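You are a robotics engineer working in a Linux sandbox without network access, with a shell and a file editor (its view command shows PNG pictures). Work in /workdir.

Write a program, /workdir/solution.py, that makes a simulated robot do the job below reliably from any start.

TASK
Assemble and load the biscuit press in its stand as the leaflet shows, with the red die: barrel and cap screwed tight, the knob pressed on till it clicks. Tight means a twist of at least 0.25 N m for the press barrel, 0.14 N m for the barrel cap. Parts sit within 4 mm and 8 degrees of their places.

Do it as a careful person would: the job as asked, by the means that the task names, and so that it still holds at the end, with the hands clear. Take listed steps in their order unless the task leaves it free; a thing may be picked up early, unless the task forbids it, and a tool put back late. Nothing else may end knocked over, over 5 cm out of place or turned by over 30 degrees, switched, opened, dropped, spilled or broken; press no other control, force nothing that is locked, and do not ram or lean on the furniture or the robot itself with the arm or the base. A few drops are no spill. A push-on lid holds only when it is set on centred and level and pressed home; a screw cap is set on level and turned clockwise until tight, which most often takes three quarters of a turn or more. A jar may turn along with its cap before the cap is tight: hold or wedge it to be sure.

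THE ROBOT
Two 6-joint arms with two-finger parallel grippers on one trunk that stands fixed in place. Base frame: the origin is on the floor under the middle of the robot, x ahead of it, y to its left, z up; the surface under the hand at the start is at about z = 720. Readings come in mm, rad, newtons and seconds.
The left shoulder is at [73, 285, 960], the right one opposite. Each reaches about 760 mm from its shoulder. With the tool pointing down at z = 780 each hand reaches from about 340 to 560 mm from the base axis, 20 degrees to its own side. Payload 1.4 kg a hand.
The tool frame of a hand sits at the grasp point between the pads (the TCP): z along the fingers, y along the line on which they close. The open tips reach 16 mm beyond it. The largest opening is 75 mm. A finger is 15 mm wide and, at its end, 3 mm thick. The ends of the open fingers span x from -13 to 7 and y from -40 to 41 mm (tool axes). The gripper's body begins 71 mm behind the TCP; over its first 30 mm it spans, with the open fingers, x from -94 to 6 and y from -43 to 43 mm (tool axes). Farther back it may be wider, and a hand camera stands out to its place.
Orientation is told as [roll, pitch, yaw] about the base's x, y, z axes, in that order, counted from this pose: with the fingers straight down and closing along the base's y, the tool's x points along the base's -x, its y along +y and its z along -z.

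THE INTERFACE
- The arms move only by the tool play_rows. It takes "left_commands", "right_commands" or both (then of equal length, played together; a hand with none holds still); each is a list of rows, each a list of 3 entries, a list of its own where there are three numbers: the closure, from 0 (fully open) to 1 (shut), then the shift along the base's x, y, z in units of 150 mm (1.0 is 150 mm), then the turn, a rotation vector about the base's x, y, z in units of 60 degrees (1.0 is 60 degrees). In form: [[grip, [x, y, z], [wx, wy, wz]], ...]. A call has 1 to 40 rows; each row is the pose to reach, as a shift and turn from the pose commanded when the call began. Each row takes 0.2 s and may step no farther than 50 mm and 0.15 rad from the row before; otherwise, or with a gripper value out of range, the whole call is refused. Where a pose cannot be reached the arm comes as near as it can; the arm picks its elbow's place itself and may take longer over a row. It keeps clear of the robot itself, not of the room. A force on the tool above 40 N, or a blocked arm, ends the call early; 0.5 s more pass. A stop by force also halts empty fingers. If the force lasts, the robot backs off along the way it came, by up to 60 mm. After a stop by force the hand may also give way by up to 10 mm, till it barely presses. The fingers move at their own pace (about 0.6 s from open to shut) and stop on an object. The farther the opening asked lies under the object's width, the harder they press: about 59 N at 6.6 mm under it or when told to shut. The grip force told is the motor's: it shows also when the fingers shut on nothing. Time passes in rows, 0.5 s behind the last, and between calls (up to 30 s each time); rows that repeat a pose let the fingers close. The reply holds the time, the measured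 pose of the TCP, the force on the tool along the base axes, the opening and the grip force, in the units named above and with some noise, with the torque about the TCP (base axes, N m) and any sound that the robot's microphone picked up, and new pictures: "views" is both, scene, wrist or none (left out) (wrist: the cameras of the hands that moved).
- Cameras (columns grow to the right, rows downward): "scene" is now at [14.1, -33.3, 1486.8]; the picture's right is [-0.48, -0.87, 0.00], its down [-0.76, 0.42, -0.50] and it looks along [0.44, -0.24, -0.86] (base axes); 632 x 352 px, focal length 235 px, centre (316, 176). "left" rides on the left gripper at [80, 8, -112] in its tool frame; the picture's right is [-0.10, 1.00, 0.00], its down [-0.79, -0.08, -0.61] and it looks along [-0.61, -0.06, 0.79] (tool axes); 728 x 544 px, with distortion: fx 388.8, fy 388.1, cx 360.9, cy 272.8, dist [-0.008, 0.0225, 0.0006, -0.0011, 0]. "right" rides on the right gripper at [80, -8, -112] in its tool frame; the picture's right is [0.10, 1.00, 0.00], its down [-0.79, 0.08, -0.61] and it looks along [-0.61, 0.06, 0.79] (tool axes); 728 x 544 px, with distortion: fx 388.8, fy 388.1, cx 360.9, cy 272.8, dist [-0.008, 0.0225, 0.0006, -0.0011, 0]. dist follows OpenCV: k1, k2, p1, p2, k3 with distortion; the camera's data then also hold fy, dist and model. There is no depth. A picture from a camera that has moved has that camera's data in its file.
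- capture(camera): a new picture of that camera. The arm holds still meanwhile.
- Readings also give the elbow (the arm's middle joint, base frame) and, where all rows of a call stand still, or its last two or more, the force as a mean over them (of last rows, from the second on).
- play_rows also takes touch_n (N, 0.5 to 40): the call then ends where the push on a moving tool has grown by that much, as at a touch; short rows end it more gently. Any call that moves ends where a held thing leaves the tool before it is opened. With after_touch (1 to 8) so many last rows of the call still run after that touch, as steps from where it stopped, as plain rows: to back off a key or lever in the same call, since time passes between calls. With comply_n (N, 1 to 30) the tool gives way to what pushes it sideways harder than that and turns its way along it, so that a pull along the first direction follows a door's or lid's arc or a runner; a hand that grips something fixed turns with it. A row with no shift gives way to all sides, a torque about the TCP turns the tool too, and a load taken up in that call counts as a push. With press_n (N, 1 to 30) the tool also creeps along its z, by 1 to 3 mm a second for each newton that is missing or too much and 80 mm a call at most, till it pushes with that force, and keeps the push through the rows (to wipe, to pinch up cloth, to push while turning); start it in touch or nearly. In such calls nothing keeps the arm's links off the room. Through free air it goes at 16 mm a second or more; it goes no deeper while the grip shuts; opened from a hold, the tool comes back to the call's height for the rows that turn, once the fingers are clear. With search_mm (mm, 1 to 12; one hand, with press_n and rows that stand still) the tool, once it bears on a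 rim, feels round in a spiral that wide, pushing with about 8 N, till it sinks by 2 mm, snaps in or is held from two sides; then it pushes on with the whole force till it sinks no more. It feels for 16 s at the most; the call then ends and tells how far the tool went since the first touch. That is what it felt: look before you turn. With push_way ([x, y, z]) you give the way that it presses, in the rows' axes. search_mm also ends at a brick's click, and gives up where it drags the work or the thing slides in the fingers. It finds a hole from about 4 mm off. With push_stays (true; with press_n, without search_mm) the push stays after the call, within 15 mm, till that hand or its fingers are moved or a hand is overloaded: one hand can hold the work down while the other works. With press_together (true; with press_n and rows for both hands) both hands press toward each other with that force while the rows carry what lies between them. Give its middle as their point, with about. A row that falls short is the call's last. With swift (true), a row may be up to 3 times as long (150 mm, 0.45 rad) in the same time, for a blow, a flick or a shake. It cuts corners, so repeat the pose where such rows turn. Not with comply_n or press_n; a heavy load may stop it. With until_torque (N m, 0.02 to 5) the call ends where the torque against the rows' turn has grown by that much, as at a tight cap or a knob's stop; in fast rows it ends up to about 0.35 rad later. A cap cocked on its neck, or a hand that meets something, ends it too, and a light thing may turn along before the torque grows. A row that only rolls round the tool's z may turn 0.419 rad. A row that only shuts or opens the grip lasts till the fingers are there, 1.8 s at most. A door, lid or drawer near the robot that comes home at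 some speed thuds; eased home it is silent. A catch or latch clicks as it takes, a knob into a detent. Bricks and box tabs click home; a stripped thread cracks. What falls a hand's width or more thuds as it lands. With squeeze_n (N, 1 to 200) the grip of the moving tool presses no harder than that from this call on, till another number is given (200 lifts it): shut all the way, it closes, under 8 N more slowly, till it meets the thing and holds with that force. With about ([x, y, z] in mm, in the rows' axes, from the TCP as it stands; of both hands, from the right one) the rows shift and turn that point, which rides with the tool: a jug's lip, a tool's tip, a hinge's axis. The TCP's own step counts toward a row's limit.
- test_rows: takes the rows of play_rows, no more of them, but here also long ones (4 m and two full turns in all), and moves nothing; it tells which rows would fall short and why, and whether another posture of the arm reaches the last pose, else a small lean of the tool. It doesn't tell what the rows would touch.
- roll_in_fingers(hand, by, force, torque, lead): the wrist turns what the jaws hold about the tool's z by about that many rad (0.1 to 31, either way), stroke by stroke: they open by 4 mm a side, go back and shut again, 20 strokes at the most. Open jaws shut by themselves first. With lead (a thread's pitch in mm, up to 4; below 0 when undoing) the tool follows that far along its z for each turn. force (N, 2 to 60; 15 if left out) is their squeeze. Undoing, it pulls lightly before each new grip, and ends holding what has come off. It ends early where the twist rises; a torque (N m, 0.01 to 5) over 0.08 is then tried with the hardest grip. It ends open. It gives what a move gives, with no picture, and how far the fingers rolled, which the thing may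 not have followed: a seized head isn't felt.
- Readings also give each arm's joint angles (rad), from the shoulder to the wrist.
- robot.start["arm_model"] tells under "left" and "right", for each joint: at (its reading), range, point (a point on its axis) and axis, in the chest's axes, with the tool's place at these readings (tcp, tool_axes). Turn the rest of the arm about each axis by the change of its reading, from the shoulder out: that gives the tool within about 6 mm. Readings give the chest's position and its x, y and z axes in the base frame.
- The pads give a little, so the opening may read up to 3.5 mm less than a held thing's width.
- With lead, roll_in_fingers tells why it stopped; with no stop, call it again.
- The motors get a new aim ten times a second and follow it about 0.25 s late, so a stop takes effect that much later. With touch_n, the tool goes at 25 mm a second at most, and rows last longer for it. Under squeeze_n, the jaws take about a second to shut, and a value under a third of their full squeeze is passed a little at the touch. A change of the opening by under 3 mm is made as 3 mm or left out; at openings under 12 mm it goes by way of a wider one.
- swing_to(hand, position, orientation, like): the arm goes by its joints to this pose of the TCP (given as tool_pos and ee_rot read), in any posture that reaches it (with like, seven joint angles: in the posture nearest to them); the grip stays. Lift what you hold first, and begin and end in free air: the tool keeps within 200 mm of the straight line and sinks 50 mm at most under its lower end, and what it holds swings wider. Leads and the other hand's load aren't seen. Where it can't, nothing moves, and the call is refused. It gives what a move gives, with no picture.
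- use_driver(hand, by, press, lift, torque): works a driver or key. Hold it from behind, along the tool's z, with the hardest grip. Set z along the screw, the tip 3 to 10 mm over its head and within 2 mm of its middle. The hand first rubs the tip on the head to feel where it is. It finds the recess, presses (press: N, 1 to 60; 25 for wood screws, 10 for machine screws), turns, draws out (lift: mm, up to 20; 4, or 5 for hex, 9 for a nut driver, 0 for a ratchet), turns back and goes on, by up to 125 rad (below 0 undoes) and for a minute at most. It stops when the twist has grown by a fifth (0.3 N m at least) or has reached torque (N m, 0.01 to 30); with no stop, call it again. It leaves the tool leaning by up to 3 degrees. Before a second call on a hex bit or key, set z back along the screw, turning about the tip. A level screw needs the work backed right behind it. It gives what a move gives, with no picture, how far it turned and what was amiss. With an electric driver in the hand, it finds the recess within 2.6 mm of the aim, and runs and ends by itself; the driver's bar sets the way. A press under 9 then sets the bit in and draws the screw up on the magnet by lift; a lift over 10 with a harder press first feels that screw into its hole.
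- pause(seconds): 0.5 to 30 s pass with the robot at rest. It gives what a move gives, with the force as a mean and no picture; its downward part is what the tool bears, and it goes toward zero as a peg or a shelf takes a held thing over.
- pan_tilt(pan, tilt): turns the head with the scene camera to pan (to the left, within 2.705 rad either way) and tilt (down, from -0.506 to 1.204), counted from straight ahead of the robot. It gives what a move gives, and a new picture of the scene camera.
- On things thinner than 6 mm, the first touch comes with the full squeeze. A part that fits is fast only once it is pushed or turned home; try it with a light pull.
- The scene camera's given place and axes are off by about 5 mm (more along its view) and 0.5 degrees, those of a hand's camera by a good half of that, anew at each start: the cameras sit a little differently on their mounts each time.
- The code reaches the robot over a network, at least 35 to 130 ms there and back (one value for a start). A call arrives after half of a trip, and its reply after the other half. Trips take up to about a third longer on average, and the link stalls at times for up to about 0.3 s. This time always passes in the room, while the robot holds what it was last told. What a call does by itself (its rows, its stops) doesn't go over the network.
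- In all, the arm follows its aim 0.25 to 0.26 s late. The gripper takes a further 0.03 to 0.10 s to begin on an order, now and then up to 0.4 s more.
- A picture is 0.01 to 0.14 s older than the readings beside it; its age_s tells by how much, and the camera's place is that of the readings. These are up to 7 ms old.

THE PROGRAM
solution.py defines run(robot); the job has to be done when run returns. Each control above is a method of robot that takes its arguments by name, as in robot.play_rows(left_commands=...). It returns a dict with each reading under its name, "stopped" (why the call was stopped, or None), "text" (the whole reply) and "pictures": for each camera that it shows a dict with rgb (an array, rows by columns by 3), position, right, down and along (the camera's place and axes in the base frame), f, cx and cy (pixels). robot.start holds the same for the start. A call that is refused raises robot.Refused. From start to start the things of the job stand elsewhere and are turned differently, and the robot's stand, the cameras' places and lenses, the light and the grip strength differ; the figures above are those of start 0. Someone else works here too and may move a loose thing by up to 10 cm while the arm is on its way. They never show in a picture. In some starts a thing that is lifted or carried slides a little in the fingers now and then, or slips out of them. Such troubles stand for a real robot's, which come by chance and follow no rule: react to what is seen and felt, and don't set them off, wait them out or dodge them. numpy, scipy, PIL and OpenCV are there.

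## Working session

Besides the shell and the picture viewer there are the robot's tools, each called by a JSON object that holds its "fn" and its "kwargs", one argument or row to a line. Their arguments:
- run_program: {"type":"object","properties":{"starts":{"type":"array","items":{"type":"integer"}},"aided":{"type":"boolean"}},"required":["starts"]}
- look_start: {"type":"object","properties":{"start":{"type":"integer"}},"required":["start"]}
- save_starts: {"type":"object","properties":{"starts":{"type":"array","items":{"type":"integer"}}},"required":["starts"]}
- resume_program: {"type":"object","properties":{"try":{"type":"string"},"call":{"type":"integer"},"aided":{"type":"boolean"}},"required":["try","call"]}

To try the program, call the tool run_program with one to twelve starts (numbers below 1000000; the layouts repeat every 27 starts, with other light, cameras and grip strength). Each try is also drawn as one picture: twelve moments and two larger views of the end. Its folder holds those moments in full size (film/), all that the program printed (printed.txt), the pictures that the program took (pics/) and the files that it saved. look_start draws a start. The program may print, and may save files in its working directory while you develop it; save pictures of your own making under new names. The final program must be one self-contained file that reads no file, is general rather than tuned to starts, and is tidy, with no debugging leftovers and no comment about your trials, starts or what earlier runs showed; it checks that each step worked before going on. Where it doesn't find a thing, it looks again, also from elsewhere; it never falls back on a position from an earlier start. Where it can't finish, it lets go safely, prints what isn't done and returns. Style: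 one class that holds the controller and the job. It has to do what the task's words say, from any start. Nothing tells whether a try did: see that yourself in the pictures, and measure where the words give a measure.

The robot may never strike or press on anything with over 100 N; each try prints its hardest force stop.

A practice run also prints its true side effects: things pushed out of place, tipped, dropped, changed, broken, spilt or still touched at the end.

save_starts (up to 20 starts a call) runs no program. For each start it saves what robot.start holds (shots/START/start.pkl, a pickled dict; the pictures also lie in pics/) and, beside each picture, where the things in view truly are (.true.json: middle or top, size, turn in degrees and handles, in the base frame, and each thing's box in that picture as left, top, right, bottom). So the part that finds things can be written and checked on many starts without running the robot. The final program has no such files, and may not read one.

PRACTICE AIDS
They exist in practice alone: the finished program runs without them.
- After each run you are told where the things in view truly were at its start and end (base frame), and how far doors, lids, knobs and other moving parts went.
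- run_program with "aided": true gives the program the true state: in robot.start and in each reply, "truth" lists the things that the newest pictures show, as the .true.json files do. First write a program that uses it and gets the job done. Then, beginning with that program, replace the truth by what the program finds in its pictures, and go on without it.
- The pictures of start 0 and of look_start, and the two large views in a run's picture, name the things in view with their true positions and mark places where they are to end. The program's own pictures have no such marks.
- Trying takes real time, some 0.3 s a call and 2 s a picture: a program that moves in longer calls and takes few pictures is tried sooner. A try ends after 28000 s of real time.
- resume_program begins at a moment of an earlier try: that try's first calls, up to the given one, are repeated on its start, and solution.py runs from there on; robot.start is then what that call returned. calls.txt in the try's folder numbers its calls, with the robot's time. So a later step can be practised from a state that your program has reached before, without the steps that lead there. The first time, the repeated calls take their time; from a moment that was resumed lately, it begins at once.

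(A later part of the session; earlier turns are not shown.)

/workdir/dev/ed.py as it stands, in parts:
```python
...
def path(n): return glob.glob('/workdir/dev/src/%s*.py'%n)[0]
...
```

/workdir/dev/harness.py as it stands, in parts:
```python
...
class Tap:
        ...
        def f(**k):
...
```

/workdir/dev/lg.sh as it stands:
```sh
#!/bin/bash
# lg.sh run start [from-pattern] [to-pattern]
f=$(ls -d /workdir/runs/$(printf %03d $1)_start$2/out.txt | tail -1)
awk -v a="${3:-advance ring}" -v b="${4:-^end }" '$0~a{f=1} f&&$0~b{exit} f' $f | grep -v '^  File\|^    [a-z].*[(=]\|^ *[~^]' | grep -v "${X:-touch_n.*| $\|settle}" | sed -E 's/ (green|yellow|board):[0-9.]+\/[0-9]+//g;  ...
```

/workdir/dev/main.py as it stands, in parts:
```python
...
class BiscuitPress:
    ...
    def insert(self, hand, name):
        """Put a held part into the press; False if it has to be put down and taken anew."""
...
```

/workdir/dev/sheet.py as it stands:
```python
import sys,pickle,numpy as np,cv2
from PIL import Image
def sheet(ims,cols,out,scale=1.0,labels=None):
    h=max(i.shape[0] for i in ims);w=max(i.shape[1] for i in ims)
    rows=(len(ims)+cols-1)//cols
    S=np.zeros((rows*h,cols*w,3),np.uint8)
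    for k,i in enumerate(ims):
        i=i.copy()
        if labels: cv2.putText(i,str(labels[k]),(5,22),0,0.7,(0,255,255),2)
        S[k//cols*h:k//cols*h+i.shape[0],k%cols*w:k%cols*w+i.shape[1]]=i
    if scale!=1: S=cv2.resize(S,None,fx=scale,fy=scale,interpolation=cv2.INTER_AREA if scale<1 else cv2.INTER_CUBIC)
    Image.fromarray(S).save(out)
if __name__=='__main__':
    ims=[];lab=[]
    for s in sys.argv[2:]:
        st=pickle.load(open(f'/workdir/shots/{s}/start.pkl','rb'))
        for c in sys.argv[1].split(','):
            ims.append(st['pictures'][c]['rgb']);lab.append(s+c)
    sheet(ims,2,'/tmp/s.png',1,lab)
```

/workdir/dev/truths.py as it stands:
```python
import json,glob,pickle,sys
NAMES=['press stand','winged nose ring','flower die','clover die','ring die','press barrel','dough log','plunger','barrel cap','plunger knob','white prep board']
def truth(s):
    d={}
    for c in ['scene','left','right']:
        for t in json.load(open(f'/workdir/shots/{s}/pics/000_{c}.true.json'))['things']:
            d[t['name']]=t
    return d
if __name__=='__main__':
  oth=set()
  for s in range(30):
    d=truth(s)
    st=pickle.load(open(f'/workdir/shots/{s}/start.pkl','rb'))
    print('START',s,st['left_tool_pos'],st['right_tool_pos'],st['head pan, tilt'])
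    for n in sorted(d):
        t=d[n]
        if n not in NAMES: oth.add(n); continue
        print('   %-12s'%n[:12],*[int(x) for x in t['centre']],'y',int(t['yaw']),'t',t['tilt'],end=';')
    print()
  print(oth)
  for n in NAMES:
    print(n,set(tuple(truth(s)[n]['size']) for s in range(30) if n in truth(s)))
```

```bash
cd /workdir/dev; W=230 ./lg.sh 17 6 | sed -n '215,252p;865,883p;1218,1305p'
```

```text
   #503 left 16 {'until_torque': 0.2} F [-9.0, 5.1, 2.8] M [-0.05, -0.03, 0.1] w 54.0 10.8 | 
#503 t1065 wind left [ 629.9 -142.9  759. ]<0 arr -> False 11.1s
   #507 look left stand:0.75/1 dough:0.48/0 barrel:0.80/2 ring:0.84/9
   #512 left 1 {'squeeze_n': 9} F [0.0, 0.0, -0.5] M [-0.06, -0.06, -0.02] w 53.6 11.3 | 
   #513 left 16 {'until_torque': 0.2} F [1.1, 0.0, 0.3] M [-0.02, -0.11, 0.02] w 53.2 9.1 | STOP row 10 (left hand): the torque grew by the amount asked
#513 t1086 wind left [ 629.7 -143.2  758.6]<0 arr -> True 9.0s
   #517 look left stand:0.72/5 dough:0.51/1 barrel:0.75/4 ring:0.74/3
   #522 left 1 {'squeeze_n': 60} F [-0.4, 0.1, -0.2] M [-0.04, -0.06, 0.01] w 52.8 54.1 | 
      #523 bear 12.0 0.50 F [-0.2, 0.2, 11.0] M [-0.33, -0.21, 0.17] off [-4.7 -0.6 -7.9] [ 0.4  1.4 -1.1] z 807.9 dyaw -1.12  st[638 -131 744 y-167 t0] ba[638 -131 809 y109 t0]
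      #524 bear 12.0 0.50 F [0.2, 0.3, 10.6] M [-0.22, -0.24, 0.21] off [-0.4 -0.6 -0.2] [-0.1  0.1 -0.4] z 807.7 dyaw -0.43  st[638 -131 744 y-167 t0] ba[638 -131 809 y108 t0]
      #525 bear 12.0 0.50 F [-0.9, 1.3, 11.1] M [-0.26, -0.23, 0.19] off [-0.1 -0.  -0.1] [ 0. -0.  0.] z 807.6 dyaw 0.01  st[638 -131 744 y-167 t0] ba[638 -131 809 y108 t0]
      #526 bear 12.0 0.50 F [-0.4, 1.7, 11.9] M [-0.29, -0.27, 0.17] off [-0.1 -0.1  0. ] [-0.   0.  -0.1] z 807.6 dyaw -0.13  st[638 -131 744 y-167 t0] ba[638 -131 809 y108 t0]
      #527 bear 12.0 0.50 F [-0.2, 1.0, 10.9] M [-0.24, -0.24, 0.19] off [0. 0. 0.] [-0. -0.  0.] z 807.6 dyaw 0.00  st[638 -131 744 y-167 t0] ba[638 -131 809 y108 t0]
      #528 bear 12.0 0.50 F [-0.2, 1.0, 12.0] M [-0.24, -0.22, 0.19] off [0. 0. 0.] [-0. -0.  0.] z 807.6 dyaw 0.00  st[638 -131 744 y-167 t0] ba[638 -131 809 y108 t0]
      #529 bear 12.0 0.50 F [0.3, 1.3, 11.3] M [-0.24, -0.26, 0.17] off [0. 0. 0.] [-0. -0.  0.] z 807.6 dyaw 0.00  st[638 -131 744 y-167 t0] ba[638 -131 809 y108 t0]
      #530 bear 12.0 0.50 F [-0.5, 1.0, 10.4] M [-0.2, -0.23, 0.18] off [ 0.  -0.1 -0. ] [0. 0. 0.] z 807.6 dyaw 0.00  st[638 -131 744 y-167 t0] ba[638 -131 809 y108 t0]
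      #531 bear 12.0 0.50 F [-0.2, 0.5, 12.0] M [-0.24, -0.23, 0.2] off [-0.1  0.  -0.1] [-0.   0.  -0.1] z 807.5 dyaw -0.07  st[638 -131 744 y-167 t0] ba[638 -131 809 y108 t0]
      #532 bear 12.0 0.50 F [-0.4, 0.8, 10.5] M [-0.23, -0.21, 0.21] off [0. 0. 0.] [ 0. -0.  0.] z 807.5 dyaw 0.00  st[638 -131 744 y-167 t0] ba[638 -131 809 y108 t0]
#532 t1118 tighten left barrel -> False 37.1s
   #536 look left stand:0.83/2 dough:0.61/1 barrel:0.79/1 ring:0.82/5
   #541 left 1 {'squeeze_n': 9} F [-0.1, 0.9, 0.2] M [-0.04, -0.04, 0.02] w 53.2 11.1 | 
   #542 left 16 {'until_torque': 0.2} F [-0.8, 0.2, 0.4] M [-0.05, -0.1, -0.03] w 53.6 12.5 | STOP row 2 (left hand): the torque grew by the amount asked
#542 t1135 wind left [ 629.9 -143.4  758.4]<0 arr -> True 1.7s
   #546 look left stand:0.66/6 dough:0.48/0 barrel:0.75/4 ring:0.73/2
   #551 left 1 {'squeeze_n': 60} F [0.5, -0.1, 0.3] M [0.07, 0.0, -0.03] w 52.8 53.7 | 
      #552 bear 12.0 0.50 F [3.7, -1.5, 11.2] M [0.05, 0.07, 0.1] off [-5.2 -1.  -7.7] [ 0.9  0.7 -1.3] z 809.4 dyaw -1.31  st[638 -131 744 y-167 t0] ba[637 -131 809 y108 t0]
      #553 bear 12.0 0.50 F [3.9, -1.9, 9.4] M [-0.06, 0.0, 0.12] off [-0.5 -0.6 -0.5] [ 0.1  0.1 -0.3] z 808.9 dyaw -0.28  st[638 -131 744 y-167 t0] ba[637 -131 809 y108 t0]
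      #554 bear 12.0 0.50 F [2.2, -1.1, 11.0] M [0.01, 0.04, 0.26] off [ 0.1 -0.2 -0.1] [ 0.   0.  -0.1] z 808.8 dyaw -0.07  st[638 -131 744 y-167 t0] ba[637 -131 809 y108 t0]
      #555 bear 12.0 0.50 F [2.3, -0.6, 10.6] M [-0.01, 0.0, 0.21] off [-0.1  0.   0. ] [-0. -0.  0.] z 808.8 dyaw 0.00  st[638 -131 744 y-167 t0] ba[637 -131 809 y108 t0]
      #556 bear 12.0 0.50 F [2.2, -0.9, 11.5] M [0.04, 0.02, 0.21] off [-0.2 -0.2  0. ] [ 0.1  0.1 -0.2] z 808.8 dyaw -0.18  st[638 -131 744 y-167 t0] ba[637 -131 809 y108 t0]
      #557 bear 12.0 0.50 F [2.7, 0.0, 11.7] M [-0.01, 0.02, 0.22] off [0. 0. 0.] [-0. -0. -0.] z 808.8 dyaw -0.00  st[638 -131 744 y-167 t0] ba[637 -131 809 y108 t0]
      #558 bear 12.0 0.50 F [0.9, -0.4, 11.4] M [0.05, 0.04, 0.22] off [0. 0. 0.] [-0. -0. -0.] z 808.8 dyaw -0.00  st[638 -131 744 y-167 t0] ba[637 -131 809 y108 t0]
      #559 bear 12.0 0.50 F [1.8, -0.1, 11.9] M [0.02, 0.03, 0.2] off [0. 0. 0.] [-0. -0. -0.] z 808.8 dyaw -0.00  st[638 -131 744 y-167 t0] ba[637 -131 809 y108 t0]
      #560 bear 12.0 0.50 F [1.1, -0.7, 11.9] M [0.03, 0.05, 0.19] off [-0.1 -0.1 -0. ] [-0.  -0.  -0.1] z 808.8 dyaw -0.06  st[638 -131 744 y-167 t0] ba[637 -131 809 y108 t0]
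      #561 bear 12.0 0.50 F [2.3, -1.5, 11.8] M [0.02, 0.02, 0.17] off [0. 0. 0.] [0. 0. 0.] z 808.8 dyaw 0.00  st[637 -131 744 y-167 t0] ba[637 -131 809 y108 t0]
#561 t1166 tighten left barrel -> False 30.2s
   #565 look left stand:0.80/3 dough:0.49/1 barrel:0.87/2 ring:0.74/4
   #568 left 1 {'squeeze_n': 9} F [1.2, -1.0, -1.2] M [-0.05, 0.02, 0.08] w 53.2 11.8 | 
#1582 t2888 tighten left barrel -> False 34.9s
   #1586 look left stand:0.79/5 dough:0.50/0 barrel:0.79/1 ring:0.74/1
   #1589 left 1 {'squeeze_n': 9} F [-1.1, 1.3, -0.7] M [-0.05, -0.07, 0.0] w 54.3 9.5 | 
   #1590 left 18 {'until_torque': 0.2} F [-0.3, -0.4, -0.1] M [-0.01, -0.07, -0.01] w 53.2 10.0 | STOP row 6 (left hand): the torque grew by the amount asked
#1590 t2901 wind left [ 622.9 -140.4  758.6]<0 arr -> True 5.2s
   #1594 look left stand:0.76/2 dough:0.67/4 barrel:0.80/2 ring:0.80/0
   #1597 left 1 {'squeeze_n': 60} F [-0.3, 0.2, -0.9] M [0.0, -0.03, 0.01] w 53.6 54.4 | 
      #1598 bear 12.0 0.50 F [3.7, -2.4, 9.6] M [-0.1, -0.08, 0.21] off [-4.7 -0.8 -7.5] [ 1.1  1.  -1. ] z 807.1 dyaw -1.04  st[628 -129 744 y-170 t0] ba[628 -129 809 y99 t0]
      #1599 bear 12.0 0.50 F [0.7, -0.4, 9.6] M [-0.29, -0.16, 0.22] off [-0.7 -1.  -0.2] [ 0.1  0.1 -0.4] z 806.9 dyaw -0.45  st[628 -129 744 y-170 t0] ba[628 -129 809 y99 t0]
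      #1600 bear 12.0 0.50 F [1.7, -1.5, 10.8] M [-0.19, -0.09, 0.26] off [-0.2 -0.2  0. ] [-0.   0.  -0.2] z 806.9 dyaw -0.18  st[628 -129 744 y-170 t0] ba[628 -129 809 y99 t0]
      #1601 bear 12.0 0.50 F [1.2, 0.5, 11.8] M [-0.19, -0.05, 0.21] off [0. 0. 0.] [-0. -0. -0.] z 806.9 dyaw -0.00  st[628 -129 744 y-170 t0] ba[628 -129 809 y99 t0]
      #1602 bear 12.0 0.50 F [1.2, -0.1, 11.3] M [-0.16, -0.07, 0.24] off [0. 0. 0.] [-0. -0. -0.] z 806.9 dyaw -0.00  st[628 -129 744 y-170 t0] ba[628 -129 809 y99 t0]
      #1603 bear 12.0 0.50 F [0.3, -1.1, 11.1] M [-0.18, -0.08, 0.24] off [-0.1  0.   0. ] [-0. -0.  0.] z 806.9 dyaw 0.00  st[628 -129 744 y-170 t0] ba[628 -129 809 y99 t0]
      #1604 bear 12.0 0.50 F [1.2, -0.2, 10.8] M [-0.14, -0.08, 0.23] off [0. 0. 0.] [-0.  0. -0.] z 806.9 dyaw -0.00  st[628 -129 744 y-170 t0] ba[628 -129 809 y99 t0]
      #1605 bear 12.0 0.50 F [-0.2, -0.2, 12.0] M [-0.22, -0.1, 0.44] off [-0.  -0.1 -0.1] [ 0.   0.  -0.1] z 806.8 dyaw -0.13  st[628 -129 744 y-170 t0] ba[628 -129 809 y99 t0]
#1605 t2925 tighten left barrel -> True 28.5s
#1608 t2929 check_seat left barrel 12.98
   #1609 look left dough:0.38/16 barrel:0.85/2
   in_place barrel True xy [-0.5 -0.5] h 13.5 lean 0.2 st[628 -129 744 y-170 t0] ba[628 -129 809 y99 t0]
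#2192 t4064 tighten right cap -> False 39.7s
   #2196 look right stand:0.75/0 cap:0.84/1 barrel:0.74/1 ring:0.75/2 plunger:0.58/0
   #2201 right 1 {'squeeze_n': 9} F [-2.0, -0.6, 0.7] M [0.01, -0.1, 0.01] w 57.0 11.3 | 
   #2202 right 38 {'until_torque': 0.2} F [-3.1, -1.6, -0.1] M [0.05, -0.09, -0.03] w 57.4 11.5 | STOP row 2 (right hand): the torque grew by the amount asked
#2202 t4082 wind right [ 623.5 -143.6  847.5]<0 arr -> True 1.8s
   #2206 look right stand:0.63/2 cap:0.76/2 barrel:0.74/0 ring:0.83/1 plunger:0.53/0
   #2211 right 1 {'squeeze_n': 60} F [-0.9, -1.0, 0.0] M [0.05, -0.04, 0.05] w 57.0 54.3 | 
      #2212 bear 12.0 0.39 F [-0.9, -0.7, 9.3] M [0.27, -0.29, 0.12] off [-2.8 -2.  -5.8] [ 0.1  1.2 -0.9] z 861.3 dyaw -0.87  st[629 -130 744 y-171 t0] ca[629 -130 857 y-98 t0]
      #2213 bear 12.0 0.39 F [0.2, -0.2, 11.9] M [0.22, -0.26, 0.19] off [-0.1 -0.6 -0.7] [ 0.1  0.  -0.4] z 860.6 dyaw -0.44  st[629 -130 744 y-171 t0] ca[629 -130 857 y-98 t0]
      #2214 bear 12.0 0.39 F [-1.0, 0.0, 11.5] M [0.19, -0.3, 0.22] off [-0.  -0.1 -0.1] [ 0.   0.1 -0.2] z 860.6 dyaw -0.19  st[629 -130 744 y-171 t0] ca[629 -130 857 y-98 t0]
      #2215 bear 12.0 0.39 F [1.3, 0.4, 11.9] M [0.16, -0.12, 0.3] off [-0.1 -0.1 -0. ] [ 0.  -0.  -0.1] z 860.5 dyaw -0.13  st[629 -130 744 y-171 t0] ca[628 -130 857 y-98 t0]
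#2215 t4104 tighten right cap -> True 14.7s
#2218 t4108 check_seat right cap 88.47
   #2219 look right stand:0.55/0 cap:0.47/1 barrel:0.75/2 plunger:0.85/0
   in_place cap True xy [-0.3  0.1] h 88.4 lean 0.3 st[629 -130 744 y-171 t0] ca[628 -130 857 y-98 t0]
#2219 t4109 advance knob
#2219 t4109 plan knob -> R{hand=right cost=2.88 spot=None} 0.2s
#2219 t4109 pick knob R{hand=right cost=2.88 spot=None}
   #2222 look right stand:0.70/1 knob:0.74/20 cap:0.67/0 barrel:0.63/0 ring:0.68/3
   #2224 look right stand:0.79/2 knob:0.36/1 cap:0.63/0 barrel:0.67/0 ring:0.59/4
   #2226 look right stand:0.75/1 !knob:0.28/0 cap:0.65/0 barrel:0.64/0 ring:0.64/4
   #2229 right 1 {'squeeze_n': 60} F [0.6, 1.2, 0.4] M [-0.01, 0.02, -0.04] w 34.6 54.5 | 
   #2231 look right stand:0.71/0 knob:0.59/2 cap:0.57/1 barrel:0.55/1 ring:0.57/1 plunger:0.80/0
#2231 t4128 advance knob
#2231 t4128 insert right knob
   #2233 look right knob:0.61/1 cap:0.62/4 plunger:0.88/0
   #2236 look right knob:0.67/2 cap:0.66/1 barrel:0.68/0 plunger:0.83/0
   #2242 look right knob:0.72/0 cap:0.68/1 barrel:0.66/0 plunger:0.88/2
   #2249 look right knob:0.68/0 cap:0.69/1 barrel:0.61/0 plunger:0.72/1
   #2255 look right knob:0.67/0 cap:0.66/1 barrel:0.69/0 plunger:0.70/2
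   #2259 look right knob:0.68/0 cap:0.67/2 barrel:0.64/0 plunger:0.77/1
   #2264 look right knob:0.71/0 cap:0.69/3 barrel:0.66/0 plunger:0.75/1
   #2270 look right knob:0.71/0 cap:0.67/1 barrel:0.67/0 plunger:0.78/1
   #2277 look right knob:0.66/0 cap:0.66/1 barrel:0.69/0 plunger:0.73/1
   #2282 look right knob:0.71/0 cap:0.66/2 barrel:0.62/0 plunger:0.76/1
   #2288 look right knob:0.72/0 cap:0.68/0 barrel:0.77/0 plunger:0.74/0
   #2295 look right knob:0.67/0 cap:0.66/0 barrel:0.58/0 plunger:0.76/1
   #2300 look right knob:0.67/0 cap:0.68/2 barrel:0.69/0 plunger:0.70/1
   #2306 look right knob:0.69/0 cap:0.67/2 barrel:0.60/0 plunger:0.78/0
   #2312 look right knob:0.65/0 cap:0.67/1 barrel:0.62/0 plunger:0.70/0
   #2317 look right knob:0.67/0 cap:0.68/0 barrel:0.67/0 plunger:0.71/1
   #2323 look right knob:0.63/0 cap:0.64/0 barrel:0.59/0 plunger:0.79/1
#2323 t4293 enter right knob 4.71 66.30 -> False 166.8s
#2324 t4294 set_down right knob ([411.2 -71.8 730. ]<0,[ 407.4 -131.7  730. ]<0,[414.9 -11.9 730. ]<0,[ 469.2 -105.5  730. ]<0)
   #2326 look right stand:0.71/5 knob:0.66/0 cap:0.60/0 barrel:0.59/0 ring:0.67/2
   #2334 look right stand:0.58/2 knob:0.76/6 barrel:0.68/1 ring:0.72/2
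#2334 t4313 advance knob
#2334 t4313 plan knob -> R{hand=right cost=2.85 spot=None} 0.2s
#2334 t4313 pick knob R{hand=right cost=2.85 spot=None}
   #2336 look right stand:0.60/1 knob:0.77/3 !cap:0.29/0 !barrel:0.12/0 ring:0.52/0
   #2338 look right stand:0.67/6 knob:0.61/2 ring:0.58/0
   #2340 look right stand:0.61/1 knob:0.39/0
   #2344 right 1 {'squeeze_n': 60} F [0.1, -0.1, 1.2] M [0.0, 0.0, -0.02] w 35.0 53.5 | 
   #2346 look right stand:0.68/0 knob:0.63/2 barrel:0.43/0 ring:0.69/2
#2346 t4332 advance knob
#2346 t4332 insert right knob
   #2348 look right knob:0.71/1 cap:0.62/1 plunger:0.91/1
   #2351 look right knob:0.73/1 cap:0.66/0 barrel:0.60/0 plunger:0.79/1
   #2357 look right knob:0.67/0 cap:0.65/0 barrel:0.64/0 plunger:0.82/0
   #2364 look right knob:0.70/0 cap:0.67/0 barrel:0.67/0 plunger:0.77/0
   #2371 look right knob:0.72/0 cap:0.67/1 barrel:0.61/0 plunger:0.78/0
   #2378 look right knob:0.68/0 cap:0.64/1 barrel:0.61/0 plunger:0.70/0
#2380 t4397 enter right knob 3.40 66.30 -> True 60.0s
      #2382 bear 6.0 0.00 F [-2.8, -0.2, 3.6] M [0.02, -0.17, 0.02] off [-5.7 -1.3 -9.1] [-0.6  1.7 -0. ] z 905.0 dyaw -0.14  st[629 -130 744 y-171 t0] kn[628 -131 893 y-118 t0] pl[629 -130 856 y80 t0]
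      #2383 bear 9.0 0.00 F [1.0, 0.9, 6.4] M [0.05, -0.11, -0.03] off [-6.6 -2.1 -7.2] [-0.7  2.1 -0.1] z 897.7 dyaw -0.03  st[629 -130 744 y-171 t0] kn[628 -131 887 y-118 t0] pl[628 -131 850 y80 t0]
      #2384 bear 12.0 0.00 F [1.3, -0.5, 10.6] M [0.05, -0.12, 0.03] off [-8.1 -2.3 -7.7] [-0.7  2.4 -0.2] z 889.9 dyaw -0.11  st[629 -130 744 y-171 t0] kn[628 -131 881 y-118 t0] pl[628 -131 845 y80 t0]
      #2385 bear 15.0 0.00 F [-1.8, 0.1, 15.9] M [-0.12, -0.02, 0.01] off [-8.5 -2.5 -3. ] [-0.8  2.4 -0.2] z 886.8 dyaw -0.04  st[629 -130 744 y-171 t0] kn[628 -131 881 y-118 t0] pl[628 -131 844 y80 t0]
      #2386 bear 18.0 0.00 F [-1.1, -1.5, 20.2] M [-0.1, 0.08, -0.03] off [-10.4  -3.5  -3.5] [-0.9  2.7 -0. ] z 883.2 dyaw 0.17  st[629 -130 744 y-171 t0] kn[628 -131 881 y-118 t0] pl[628 -130 844 y80 t0]
      #2387 bear 21.0 0.00 F [0.1, 0.5, 24.0] M [-0.13, 0.08, 0.01] off [-11.1  -3.5  -4.6] [-1.1  3.2 -0. ] z 878.4 dyaw 0.03  st[629 -130 744 y-171 t0] kn[628 -131 881 y-118 t0] pl[629 -130 844 y80 t0]
      #2388 bear 24.0 0.00 F [0.1, 0.1, 27.6] M [-0.08, 0.11, 0.0] off [-11.8  -3.6  -3.6] [-1.1  3.2  0.1] z 874.6 dyaw 0.12  st[629 -130 744 y-171 t0] kn[628 -131 881 y-118 t0] pl[629 -130 844 y80 t0]
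   #2389 right 6 {} F [-8.0, -1.2, 2.3] M [-0.06, 0.0, -0.03] w 35.0 53.5 | stops so far: 1 STOP row 6 (right hand): the arm was blocked
   #2389 STOP STOP row 6 (right hand): the arm was blocked | bear < bear < click_on < insert < advance < advance < persist < run < body < run < _run_code < _run_module_as_main
#2389 t4413 recover STOP row 6 (right hand): the arm was blocked
#2391 t4417 advance knob
#2391 t4417 insert right knob
   #2394 look right knob:0.69/0 cap:0.63/2 plunger:0.59/0
   #2396 look right knob:0.74/0 cap:0.67/2 barrel:0.55/0 plunger:0.45/0
#2399 t4429 enter right knob 3.40 66.30 -> True 5.5s
      #2401 bear 6.0 0.00 F [-0.6, -0.1, 3.4] M [0.01, -0.04, 0.02] off [-3.6 -0.9 -6.6] [-0.3  1.2  0. ] z 910.9 dyaw 0.01  st[629 -130 744 y-171 t0] kn[632 -130 899 y-118 t0] pl[628 -130 852 y79 t0]
      #2402 bear 9.0 0.00 F [1.1, 1.1, 5.3] M [0.04, -0.12, 0.01] off [ -7.8  -2.1 -14.3] [-0.7  2.7 -0.1] z 896.5 dyaw -0.11  st[629 -130 744 y-171 t0] kn[628 -131 886 y-118 t1] pl[628 -131 849 y79 t0]
      #2403 bear 12.0 0.00 F [0.0, 0.5, 12.2] M [0.01, -0.08, -0.02] off [-7.8 -2.4 -7.6] [-0.6  2.7 -0.1] z 888.8 dyaw -0.06  st[629 -130 744 y-171 t0] kn[629 -130 881 y-118 t1] pl[629 -130 844 y79 t0]
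      #2404 bear 15.0 0.00 F [-0.2, -0.4, 17.2] M [-0.01, -0.08, 0.02] off [-8.6 -2.4 -2.3] [-0.6  2.5 -0. ] z 886.4 dyaw 0.12  st[629 -130 744 y-171 t0] kn[629 -130 881 y-118 t0] pl[629 -130 844 y79 t0]
      #2405 bear 18.0 0.00 F [-0.5, -0.3, 20.7] M [-0.08, 0.04, -0.03] off [-10.7  -2.5  -3.9] [-0.7  2.6  0.1] z 882.3 dyaw 0.08  st[629 -130 744 y-171 t0] kn[629 -131 881 y-118 t0] pl[629 -130 844 y79 t0]
      #2406 bear 21.0 0.00 F [-0.1, 0.4, 24.4] M [-0.02, 0.01, -0.01] off [-11.5  -2.9  -4.9] [-0.8  3.2  0.1] z 877.3 dyaw 0.01  st[629 -130 744 y-171 t0] kn[629 -130 881 y-118 t0] pl[629 -130 844 y79 t0]
      #2407 bear 24.0 0.00 F [-1.8, -0.6, 26.6] M [0.01, 0.0, 0.02] off [-12.4  -2.8  -3.3] [-0.8  3.4  0.2] z 873.9 dyaw 0.08  st[629 -130 744 y-171 t0] kn[629 -130 881 y-118 t0] pl[629 -130 844 y79 t0]
   #2408 right 6 {} F [-8.3, -0.9, 4.1] M [-0.03, 0.02, -0.03] w 35.0 53.2 | stops so far: 2 STOP row 6 (right hand): the arm was blocked
   #2408 STOP STOP row 6 (right hand): the arm was blocked | bear < bear < click_on < insert < advance < advance < persist < run < body < run < _run_code < _run_module_as_main
#2408 t4445 recover STOP row 6 (right hand): the arm was blocked
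```

```bash
cd /workdir; grep -l 'snap' runs/*/out.txt; ls runs; ls runs/017_start6; cat runs/017_start6/printed.txt | tail -20
```

```text
runs/012_start26/out.txt
003_start4
004_start18
005_start18
006_start18
007_start24
007_start3
007_start9
008_start3
008_start9
009_start1
009_start10
009_start15
009_start19
009_start22
009_start4
010_start1
010_start12
010_start24
010_start3
011_start12
011_start3
012_start24
012_start26
012_start4
012_start5
013_start5
014_start13
015_start26
015_start3
015_start6
015_start8
016_start33
016_start6
016_start7
017_start10
017_start26
017_start3
017_start6
calls.txt
film
film.png
log.pkl
out.txt
pics
printed.txt
solution.py
Not fitted: knob (stopped in row 6 (right hand): the arm was blocked; the commanded pose is now the measured one).
```

```bash
cd /workdir; for f in $(grep -l 'snap' runs/*/out.txt); do echo $f; grep -n -B14 -A10 'snap' $f | cut -c1-260 | head -60; done
```

```text
runs/012_start26/out.txt
488-      settle [-0.42 -0.02 -2.5 ] [-0.08 -0.48  0.59 -0.28 -0.01 -0.09]
489-      settle [ 1.05 -0.34  1.59] [-0.08 -0.55  0.91 -0.44  0.03 -0.12]
490-      settle [-0.89 -0.16 -4.38] [-0.15 -0.73  0.7  -0.33  0.07 -0.12]
491-      settle [ 0.25 -1.01  0.91] [-0.09 -0.69  0.74 -0.39  0.14 -0.02]
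492-    pecked knob [-0.5  -1.37 60.93] [0.21 0.06] F [1.3, 0.7, 0.0] [0.01, 0.0, 0.0]
493-    lowered knob [ 0.76 -0.61 54.72] [-0.63 -0.31] F [1.5, 1.7, 3.6] [-0.01, 0.08, -0.02]
494-#382 t799 lower right knob 3.93 66.30 51 -> True 14.8s
495-   #383 look right stand:0.59/2 board:0.88/2 yellow:0.68/1 knob:0.60/0 cap:0.57/1 barrel:0.49/2 ring:0.44/1
496-    seen knob [ 1.09 -1.06 54.2 ] [-0.6  -0.18] F [1.3, 0.4, 3.2] [0.01, 0.07, -0.03]
497-#383 t800 press_home right knob
498-   #384 right 10 {'press_n': 10, 'push_way': [0, 0, -1]} F [-1.7, 0.1, 4.8] M [-0.05, 0.12, 0.0] w 34.5 55.4 | 
499-    pressed knob [ 1.41 -0.94 41.83] [-1.03 -0.36] F [-1.7, 0.1, 4.8] [-0.05, 0.12, 0.0]
500-   #385 right 10 {'press_n': 18, 'push_way': [0, 0, -1]} F [-1.0, 0.7, 14.5] M [-0.12, 0.26, -0.01] w 34.5 55.0 | 
501-    pressed knob [ 5.36  1.66 31.04] [-2.73 -1.  ] F [-1.0, 0.7, 14.5] [-0.12, 0.26, -0.01]
502:   #386 right 10 {'press_n': 28, 'push_way': [0, 0, -1]} F [-3.2, -2.1, 16.3] M [-0.21, 0.31, 0.03] w 34.5 55.3 | heard: snap
503-    pressed knob [55.5  17.36 37.72] [-14.1   -4.57] F [-3.2, -2.1, 16.3] [-0.21, 0.31, 0.03]
504-#386 t808 let_go right knob stand
505-   #388 right 1 {} F [2.4, 1.5, -0.5] M [0.01, -0.09, -0.01] w 58.5 0.0 | stops so far: 1, the hardest at 55 N stopped in row 1 (right hand): the force on the tool passed its limit at 55 N (the readings are from after the stop); the commanded pose is now t
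506-Traceback (most recent call last):
507-  File "solution.py", line 1383, in run
508-    try: body(b)
509-         ~~~~^^^
510-  File "solution.py", line 1380, in body
511-    def body(b): b.run()
512-                 ~~~~~^^
```

```bash
cd /workdir; ls; ls start0 start0/pics; ls dev; ls /tmp/*.png | head -40
```

```text
dev
out.txt
pics
runs
shots
solution.py
start0
start0:
pics

start0/pics:
000_left.json
000_left.png
000_right.json
000_right.png
000_scene.json
000_scene.png
__pycache__
ba.pkl
ba.py
base.py
build.py
cal1.py
ed.py
fake.py
fing.pkl
fing.py
geo.py
harness.py
kerr.py
kerr2.py
kerr3.py
kin.py
lg.sh
logs.py
main.py
ov.py
rl.py
sheet.py
src
t_board.py
t_body.py
t_body2.py
t_dbg.py
t_filter.py
t_find.py
t_inn.py
t_lag.py
t_match.py
t_plan.py
t_rel.py
t_sup.py
truths.py
vis.py
x_body.py
x_far.py
x_kp.py
x_lag.py
x_lim.py
x_survey.py
/tmp/leaf.png
/tmp/s.png
/tmp/s2.png
/tmp/s3.png
```

View /workdir/runs/017_start6/film.png

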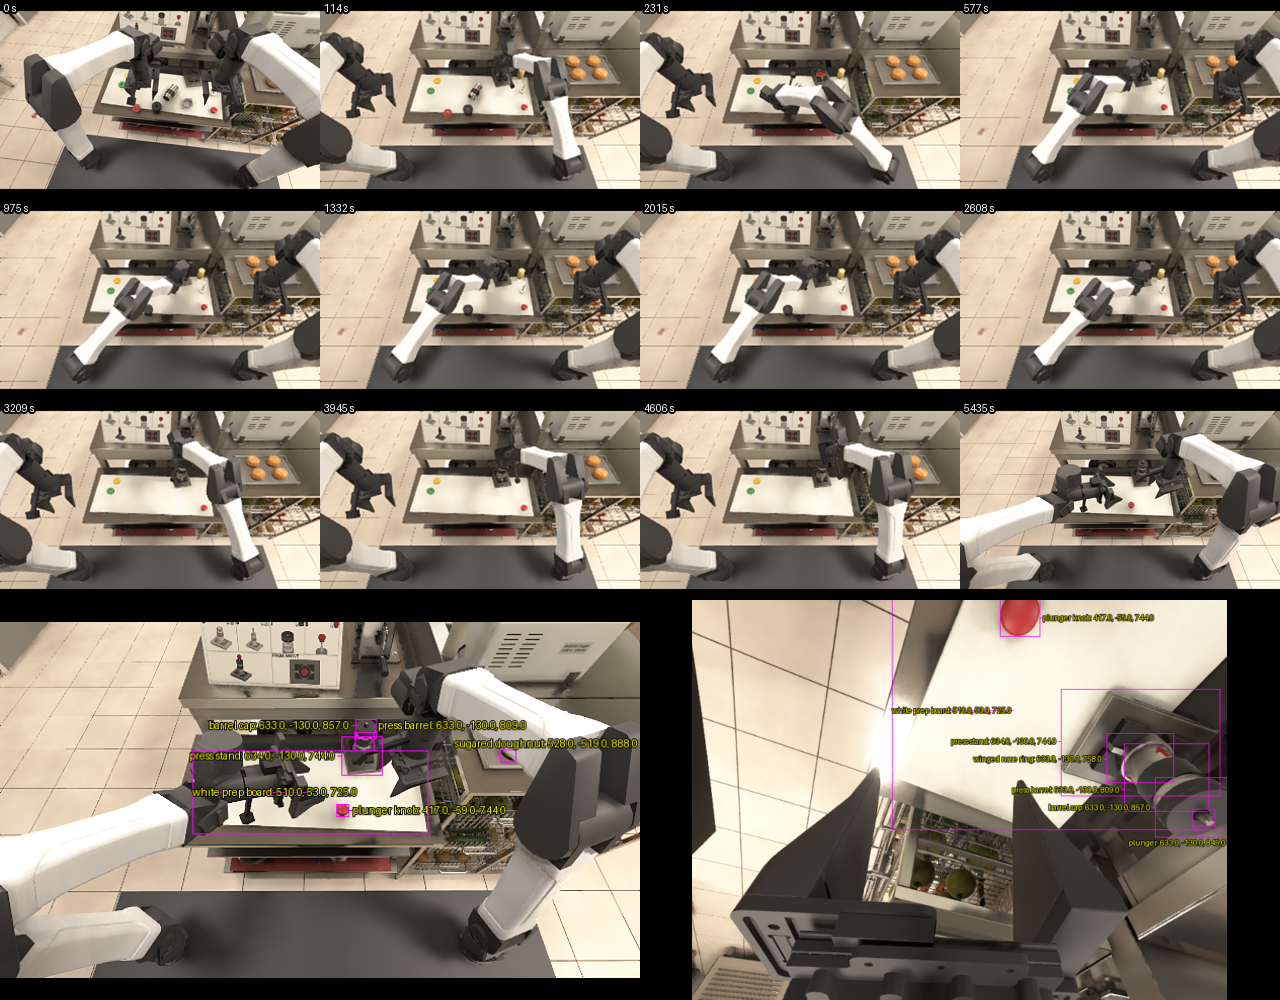

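View /tmp/leaf.png

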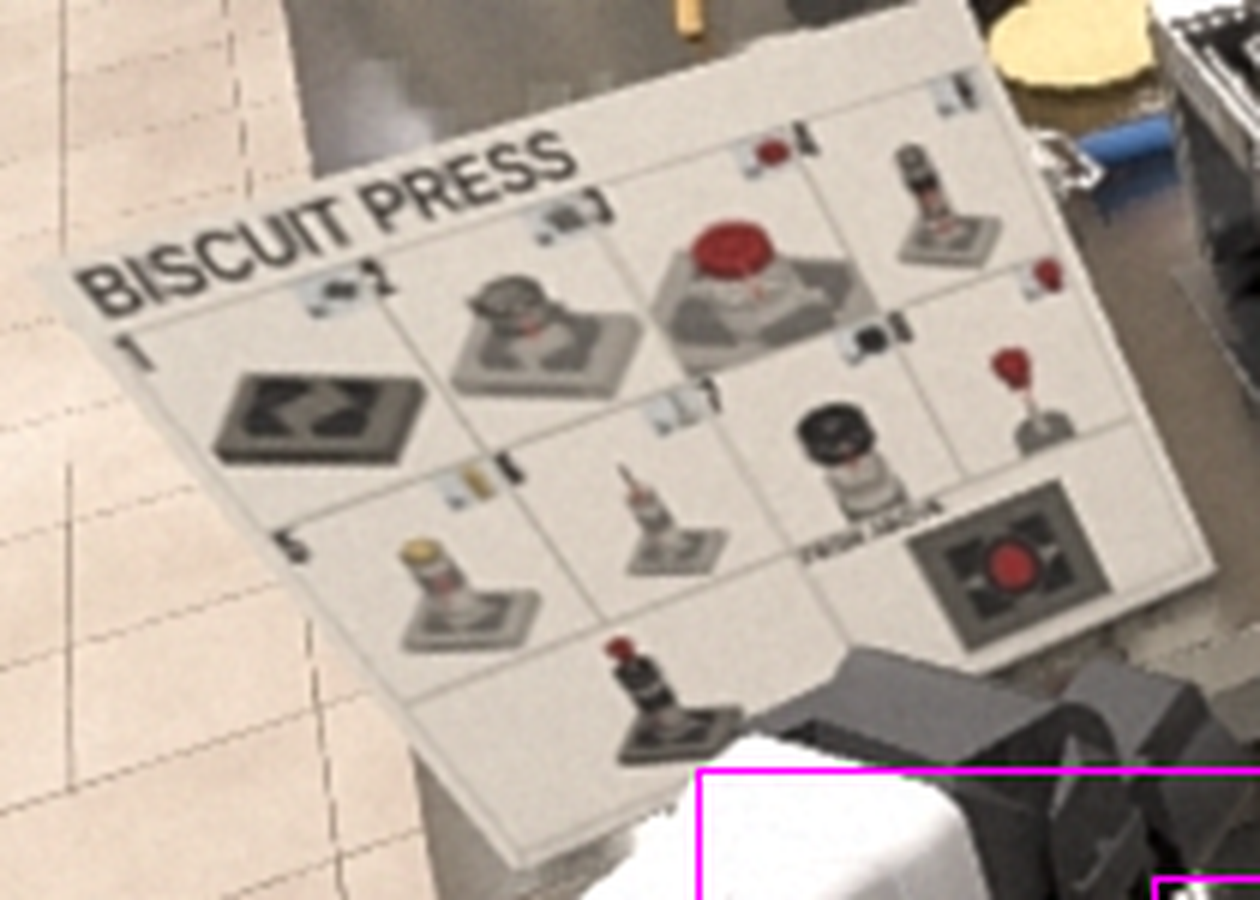

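```bash
cd /workdir/dev; W=230 ./lg.sh 17 6 FINAL | head -60; ls ../runs/017_start6/pics | tail -4
```

```text
FINAL st[633 -129 744 y-171 t0] ri[632 -129 758 y8 t0] ba[632 -129 809 y97 t0] do[634 -128 786 y19 t0] ca[632 -129 857 y-97 t0] kn[417 -59 744 y-58 t0]
   #2918 look right cap:0.46/17 barrel:0.57/1 !plunger:0.20/0
   #2922 right 1 {'squeeze_n': 60} F [-0.2, 0.5, -0.2] M [-0.04, -0.03, 0.06] w 57.0 54.1 | stops so far: 27
      #2923 bear 0.0 0.10 F [0.1, -0.1, 0.3] M [-0.02, -0.09, 0.02] off [-0.  -0.5 -0.2] [-0.  -0.  -0.1] z 867.5 dyaw -0.08  st[633 -129 744 y-171 t0] ba[633 -129 809 y97 t0] ca[633 -129 857 y-97 t0]
      #2924 bear 0.0 0.10 F [-1.1, -0.6, 0.3] M [-0.04, -0.07, -0.03] off [ 0.  -0.3 -0.1] [-0.  -0.  -0.1] z 867.4 dyaw -0.10  st[633 -129 744 y-171 t0] ba[633 -129 809 y97 t0] ca[633 -129 857 y-97 t0]
      #2925 bear 0.0 0.20 F [-1.0, -0.6, -0.4] M [-0.03, -0.03, 0.1] off [ 0.1 -0.6  0.2] [-0.  -0.  -0.4] z 867.6 dyaw -0.40  st[633 -129 744 y-171 t0] ba[633 -129 809 y97 t0] ca[633 -130 857 y-97 t0]
      #2926 bear 0.0 0.20 F [-0.1, -0.8, 0.4] M [-0.05, -0.05, 0.18] off [ 0. -0. -0.] [-0.  -0.  -0.1] z 867.6 dyaw -0.13  st[633 -129 744 y-171 t0] ba[633 -129 809 y97 t0] ca[633 -130 857 y-97 t0]
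      #2927 bear 0.0 0.30 F [-0.7, -0.1, 0.1] M [-0.02, -0.07, 0.21] off [ 0.1 -0.4  0.1] [-0.1 -0.  -0.1] z 867.7 dyaw -0.07  st[633 -129 744 y-171 t0] ba[633 -129 809 y97 t0] ca[633 -130 857 y-98 t0]
      #2928 bear 0.0 0.30 F [-0.9, -0.4, -0.1] M [-0.05, -0.08, 0.18] off [ 0.   0.1 -0.1] [-0. -0. -0.] z 867.6 dyaw -0.00  st[633 -129 744 y-171 t0] ba[633 -129 809 y97 t0] ca[633 -130 857 y-98 t0]
      #2929 bear 0.0 0.40 F [-1.7, 0.3, 0.3] M [-0.06, -0.11, 0.27] off [-0.  -0.2  0. ] [-0.   0.1 -0.1] z 867.6 dyaw -0.05  st[633 -129 744 y-171 t0] ba[633 -129 809 y97 t0] ca[633 -129 857 y-98 t0]
      #2930 bear 0.0 0.40 F [-1.2, 0.3, -0.3] M [-0.07, -0.05, 0.18] off [ 0.1 -0.1  0. ] [0. 0. 0.] z 867.6 dyaw 0.02  st[633 -129 744 y-171 t0] ba[633 -129 809 y97 t0] ca[633 -130 857 y-98 t0]
      #2931 bear 0.0 0.50 F [-0.3, 0.6, -0.7] M [-0.05, -0.08, 0.25] off [ 0.  -0.3 -0. ] [-0.  -0.  -0.2] z 867.6 dyaw -0.24  st[633 -129 744 y-171 t0] ba[633 -129 809 y97 t0] ca[633 -130 857 y-98 t0]
      #2932 bear 0.0 0.50 F [-1.9, 0.0, 0.1] M [0.0, -0.1, 0.42] off [ 0.2 -0.   0.4] [ 0.  -0.1 -0.1] z 868.0 dyaw -0.13  st[633 -129 744 y-172 t0] ba[633 -129 809 y97 t0] ca[633 -130 857 y-98 t0]
      #2933 bear 0.0 0.60 F [-0.4, 1.6, 0.2] M [-0.11, 0.05, 0.37] off [ 0.2 -0.1 -0.6] [-0.1  0.1 -0.2] z 867.4 dyaw -0.23  st[633 -129 744 y-172 t0] ba[633 -129 809 y97 t0] ca[633 -129 857 y-98 t0]
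      #2934 bear 0.0 0.60 F [1.0, 0.5, 0.6] M [-0.08, 0.04, 0.36] off [ 0. -0. -0.] [ 0.   0.  -0.1] z 867.4 dyaw -0.08  st[633 -129 744 y-172 t0] ba[633 -129 809 y97 t0] ca[633 -130 857 y-98 t0]
      #2935 bear 0.0 0.70 F [-1.3, 0.3, 0.0] M [-0.01, -0.06, 0.44] off [-0.  -0.3  0. ] [ 0.   0.1 -0.3] z 867.4 dyaw -0.32  st[633 -129 744 y-172 t0] ba[633 -129 809 y96 t0] ca[633 -130 857 y-98 t0]
      #2936 bear 0.0 0.70 F [-0.8, 0.6, -0.1] M [-0.01, -0.07, 0.39] off [ 0.1 -0.1  0. ] [ 0.1  0.1 -0.1] z 867.4 dyaw -0.14  st[633 -129 744 y-172 t0] ba[633 -130 809 y96 t0] ca[633 -130 857 y-99 t0]
      #2937 bear 0.0 0.80 F [-0.2, 1.4, 0.3] M [-0.08, -0.03, 0.53] off [ 0.  -0.2  0.2] [ 0.1 -0.  -0.3] z 867.6 dyaw -0.34  st[633 -129 744 y-172 t0] ba[633 -130 809 y96 t0] ca[633 -130 857 y-99 t0]
      #2938 bear 0.0 0.80 F [-0.1, 0.5, 0.2] M [-0.12, 0.06, 0.51] off [ 0.2 -0.2  0.1] [ 0.   0.1 -0.3] z 867.7 dyaw -0.33  st[633 -129 744 y-172 t0] ba[633 -130 809 y96 t1] ca[633 -130 857 y-99 t1]
      #2939 bear 0.0 0.90 F [-1.1, 0.2, -0.4] M [-0.1, -0.05, 0.57] off [ 0.1 -0.2  0.1] [ 0.1  0.1 -0.4] z 867.8 dyaw -0.35  st[633 -129 744 y-172 t0] ba[633 -130 809 y95 t1] ca[633 -130 857 y-99 t1]
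      #2940 bear 0.0 0.90 F [-0.6, -0.3, 0.0] M [-0.04, -0.06, 0.55] off [ 0.  -0.3 -0. ] [ 0.   0.  -0.4] z 867.8 dyaw -0.37  st[633 -129 744 y-172 t0] ba[633 -130 809 y95 t1] ca[633 -130 857 y-100 t1]
      #2941 bear 20.0 0.40 F [-0.2, 1.2, 17.7] M [-0.24, -0.34, 0.12] off [ -6.   -0.2 -11.8] [-0.5  1.7  0.1] z 856.0 dyaw 0.13  st[633 -129 744 y-172 t0] ba[633 -130 809 y95 t0] ca[633 -130 857 y-100 t0]
      #2942 bear 20.0 0.40 F [1.3, 0.7, 19.4] M [-0.3, -0.08, 0.21] off [-0.3  0.  -0.3] [-0.1 -0.1 -0. ] z 855.7 dyaw -0.05  st[633 -129 744 y-172 t0] ba[633 -130 809 y95 t0] ca[633 -130 857 y-100 t0]
      #2943 bear 20.0 0.60 F [0.1, 0.7, 19.1] M [-0.09, -0.02, 0.33] off [ 0.   0.2 -0.1] [-0.3 -0.1 -0.2] z 855.6 dyaw -0.21  st[633 -129 744 y-172 t0] ba[633 -129 809 y95 t0] ca[633 -129 857 y-100 t0]
      #2944 bear 20.0 0.60 F [0.5, 1.5, 19.1] M [-0.09, -0.13, 0.31] off [-0.  0. -0.] [-0.  -0.  -0.1] z 855.6 dyaw -0.06  st[633 -129 744 y-172 t0] ba[633 -129 809 y95 t0] ca[633 -129 857 y-100 t0]
      #2945 bear 20.0 0.80 F [-1.1, 1.2, 20.3] M [-0.14, -0.23, 0.39] off [ 0.  -0.1 -0.1] [ 0.1  0.  -0.1] z 855.5 dyaw -0.08  st[633 -129 744 y-172 t0] ba[633 -129 809 y94 t0] ca[633 -129 857 y-100 t0]
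      #2946 bear 20.0 0.80 F [-0.7, 0.8, 20.4] M [-0.21, -0.23, 0.39] off [ 0.  -0.1  0. ] [-0.  -0.  -0.1] z 855.5 dyaw -0.12  st[633 -129 744 y-172 t0] ba[633 -129 809 y94 t0] ca[633 -130 857 y-100 t0]
      #2947 bear 20.0 1.00 F [1.0, 1.5, 19.5] M [-0.11, -0.06, 0.59] off [ 0.  -0.1  0.1] [-0.1 -0.  -0.4] z 855.6 dyaw -0.44  st[633 -129 744 y-172 t0] ba[633 -129 809 y94 t0] ca[633 -129 857 y-101 t0]
      #2948 bear 20.0 1.00 F [0.9, 1.4, 20.2] M [-0.18, -0.08, 0.65] off [ 0.1 -0.1 -0.1] [ 0.1  0.  -0.3] z 855.5 dyaw -0.32  st[633 -129 744 y-172 t0] ba[633 -130 809 y94 t0] ca[633 -130 857 y-101 t0]
      #2949 bear 20.0 1.20 F [1.1, 1.3, 19.8] M [-0.21, -0.19, 0.75] off [-0.2 -0.5 -0.3] [ 0.2  0.  -0.6] z 855.2 dyaw -0.61  st[633 -129 744 y-172 t0] ba[633 -130 809 y93 t0] ca[633 -130 857 y-101 t0]
      #2950 bear 20.0 1.20 F [0.5, 2.4, 21.4] M [-0.25, -0.2, 0.72] off [-0.  0. -0.] [ 0.1  0.  -0.3] z 855.2 dyaw -0.30  st[633 -130 744 y-172 t0] ba[633 -130 809 y93 t0] ca[633 -130 857 y-102 t0]
      #2951 bear 20.0 1.40 F [-1.3, 1.1, 19.7] M [-0.16, -0.24, 0.92] off [-0.  -0.  -0.1] [-0.1  0.  -0.9] z 855.1 dyaw -0.88  st[633 -130 744 y-172 t0] ba[633 -130 809 y93 t0] ca[633 -130 857 y-102 t0]
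      #2952 bear 20.0 1.40 F [-1.0, 1.4, 19.0] M [-0.15, -0.25, 0.92] off [-0.1  0.1 -0.1] [ 0.1 -0.2 -0.6] z 855.0 dyaw -0.61  st[633 -130 744 y-173 t0] ba[633 -130 809 y92 t0] ca[633 -130 857 y-103 t0]
      #2953 bear 20.0 1.60 F [0.7, 2.3, 19.1] M [-0.21, -0.2, 1.08] off [ 0.1 -0.1 -0. ] [-0.  -0.1 -0.9] z 855.0 dyaw -0.91  st[633 -130 744 y-173 t0] ba[633 -130 809 y91 t0] ca[633 -130 857 y-103 t0]
      #2954 bear 20.0 1.60 F [-0.5, 1.9, 21.0] M [-0.24, -0.2, 1.09] off [ 0.1 -0.2 -0. ] [ 0.1 -0.  -0.6] z 855.0 dyaw -0.63  st[633 -130 744 y-173 t0] ba[633 -130 809 y91 t0] ca[633 -130 857 y-104 t0]
      #2955 bear 20.0 1.80 F [-0.2, 2.2, 19.9] M [-0.28, -0.16, 1.18] off [ 0.1 -0.3 -0. ] [ 0.1 -0.2 -0.8] z 854.9 dyaw -0.83  st[633 -130 744 y-173 t0] ba[633 -130 809 y90 t0] ca[633 -130 857 y-104 t0]
      #2956 bear 20.0 1.80 F [-0.7, 2.4, 21.2] M [-0.32, -0.23, 1.14] off [ 0.1  0.1 -0. ] [ 0.  -0.1 -0.8] z 854.9 dyaw -0.78  st[633 -130 744 y-173 t0] ba[633 -130 809 y89 t0] ca[633 -130 857 y-105 t0]
      #2957 bear 20.0 2.00 F [-0.2, 1.9, 19.4] M [-0.3, -0.17, 1.21] off [ 0.3 -0.1 -0.2] [ 0.2  0.1 -1.7] z 854.7 dyaw -1.73  st[633 -130 744 y-174 t0] ba[633 -130 809 y89 t0] ca[633 -130 857 y-106 t0]
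      #2958 bear 20.0 2.00 F [-2.7, 1.3, 20.4] M [-0.23, -0.24, 1.23] off [ 0.2 -0.1 -0.2] [-0.  -0.2 -1. ] z 854.5 dyaw -0.97  st[634 -130 744 y-174 t0] ba[634 -130 809 y88 t0] ca[634 -130 857 y-107 t0]
   #2965 look left 
   #2967 look left 
974_left.json
974_left.png
993_left.json
993_left.png
```

```bash
cd /workdir/dev; cat > /tmp/v.py <<'E'
import sys;sys.path.insert(0,'/workdir/dev')
from rl import *
import re
fs=sorted(glob.glob('/workdir/runs/017_start6/pics/*_left.png'),key=lambda f:int(f.split('/')[-1].split('_')[0]))[-2:]
print(fs)
sheet([np.ascontiguousarray(np.array(Image.open(f).convert('RGB'))[::-1,::-1]) for f in fs],2,'/tmp/s.png',1.0,[1,2])
E
python /tmp/v.py
```

```text
['/workdir/runs/017_start6/pics/3050_left.png', '/workdir/runs/017_start6/pics/3052_left.png']
```

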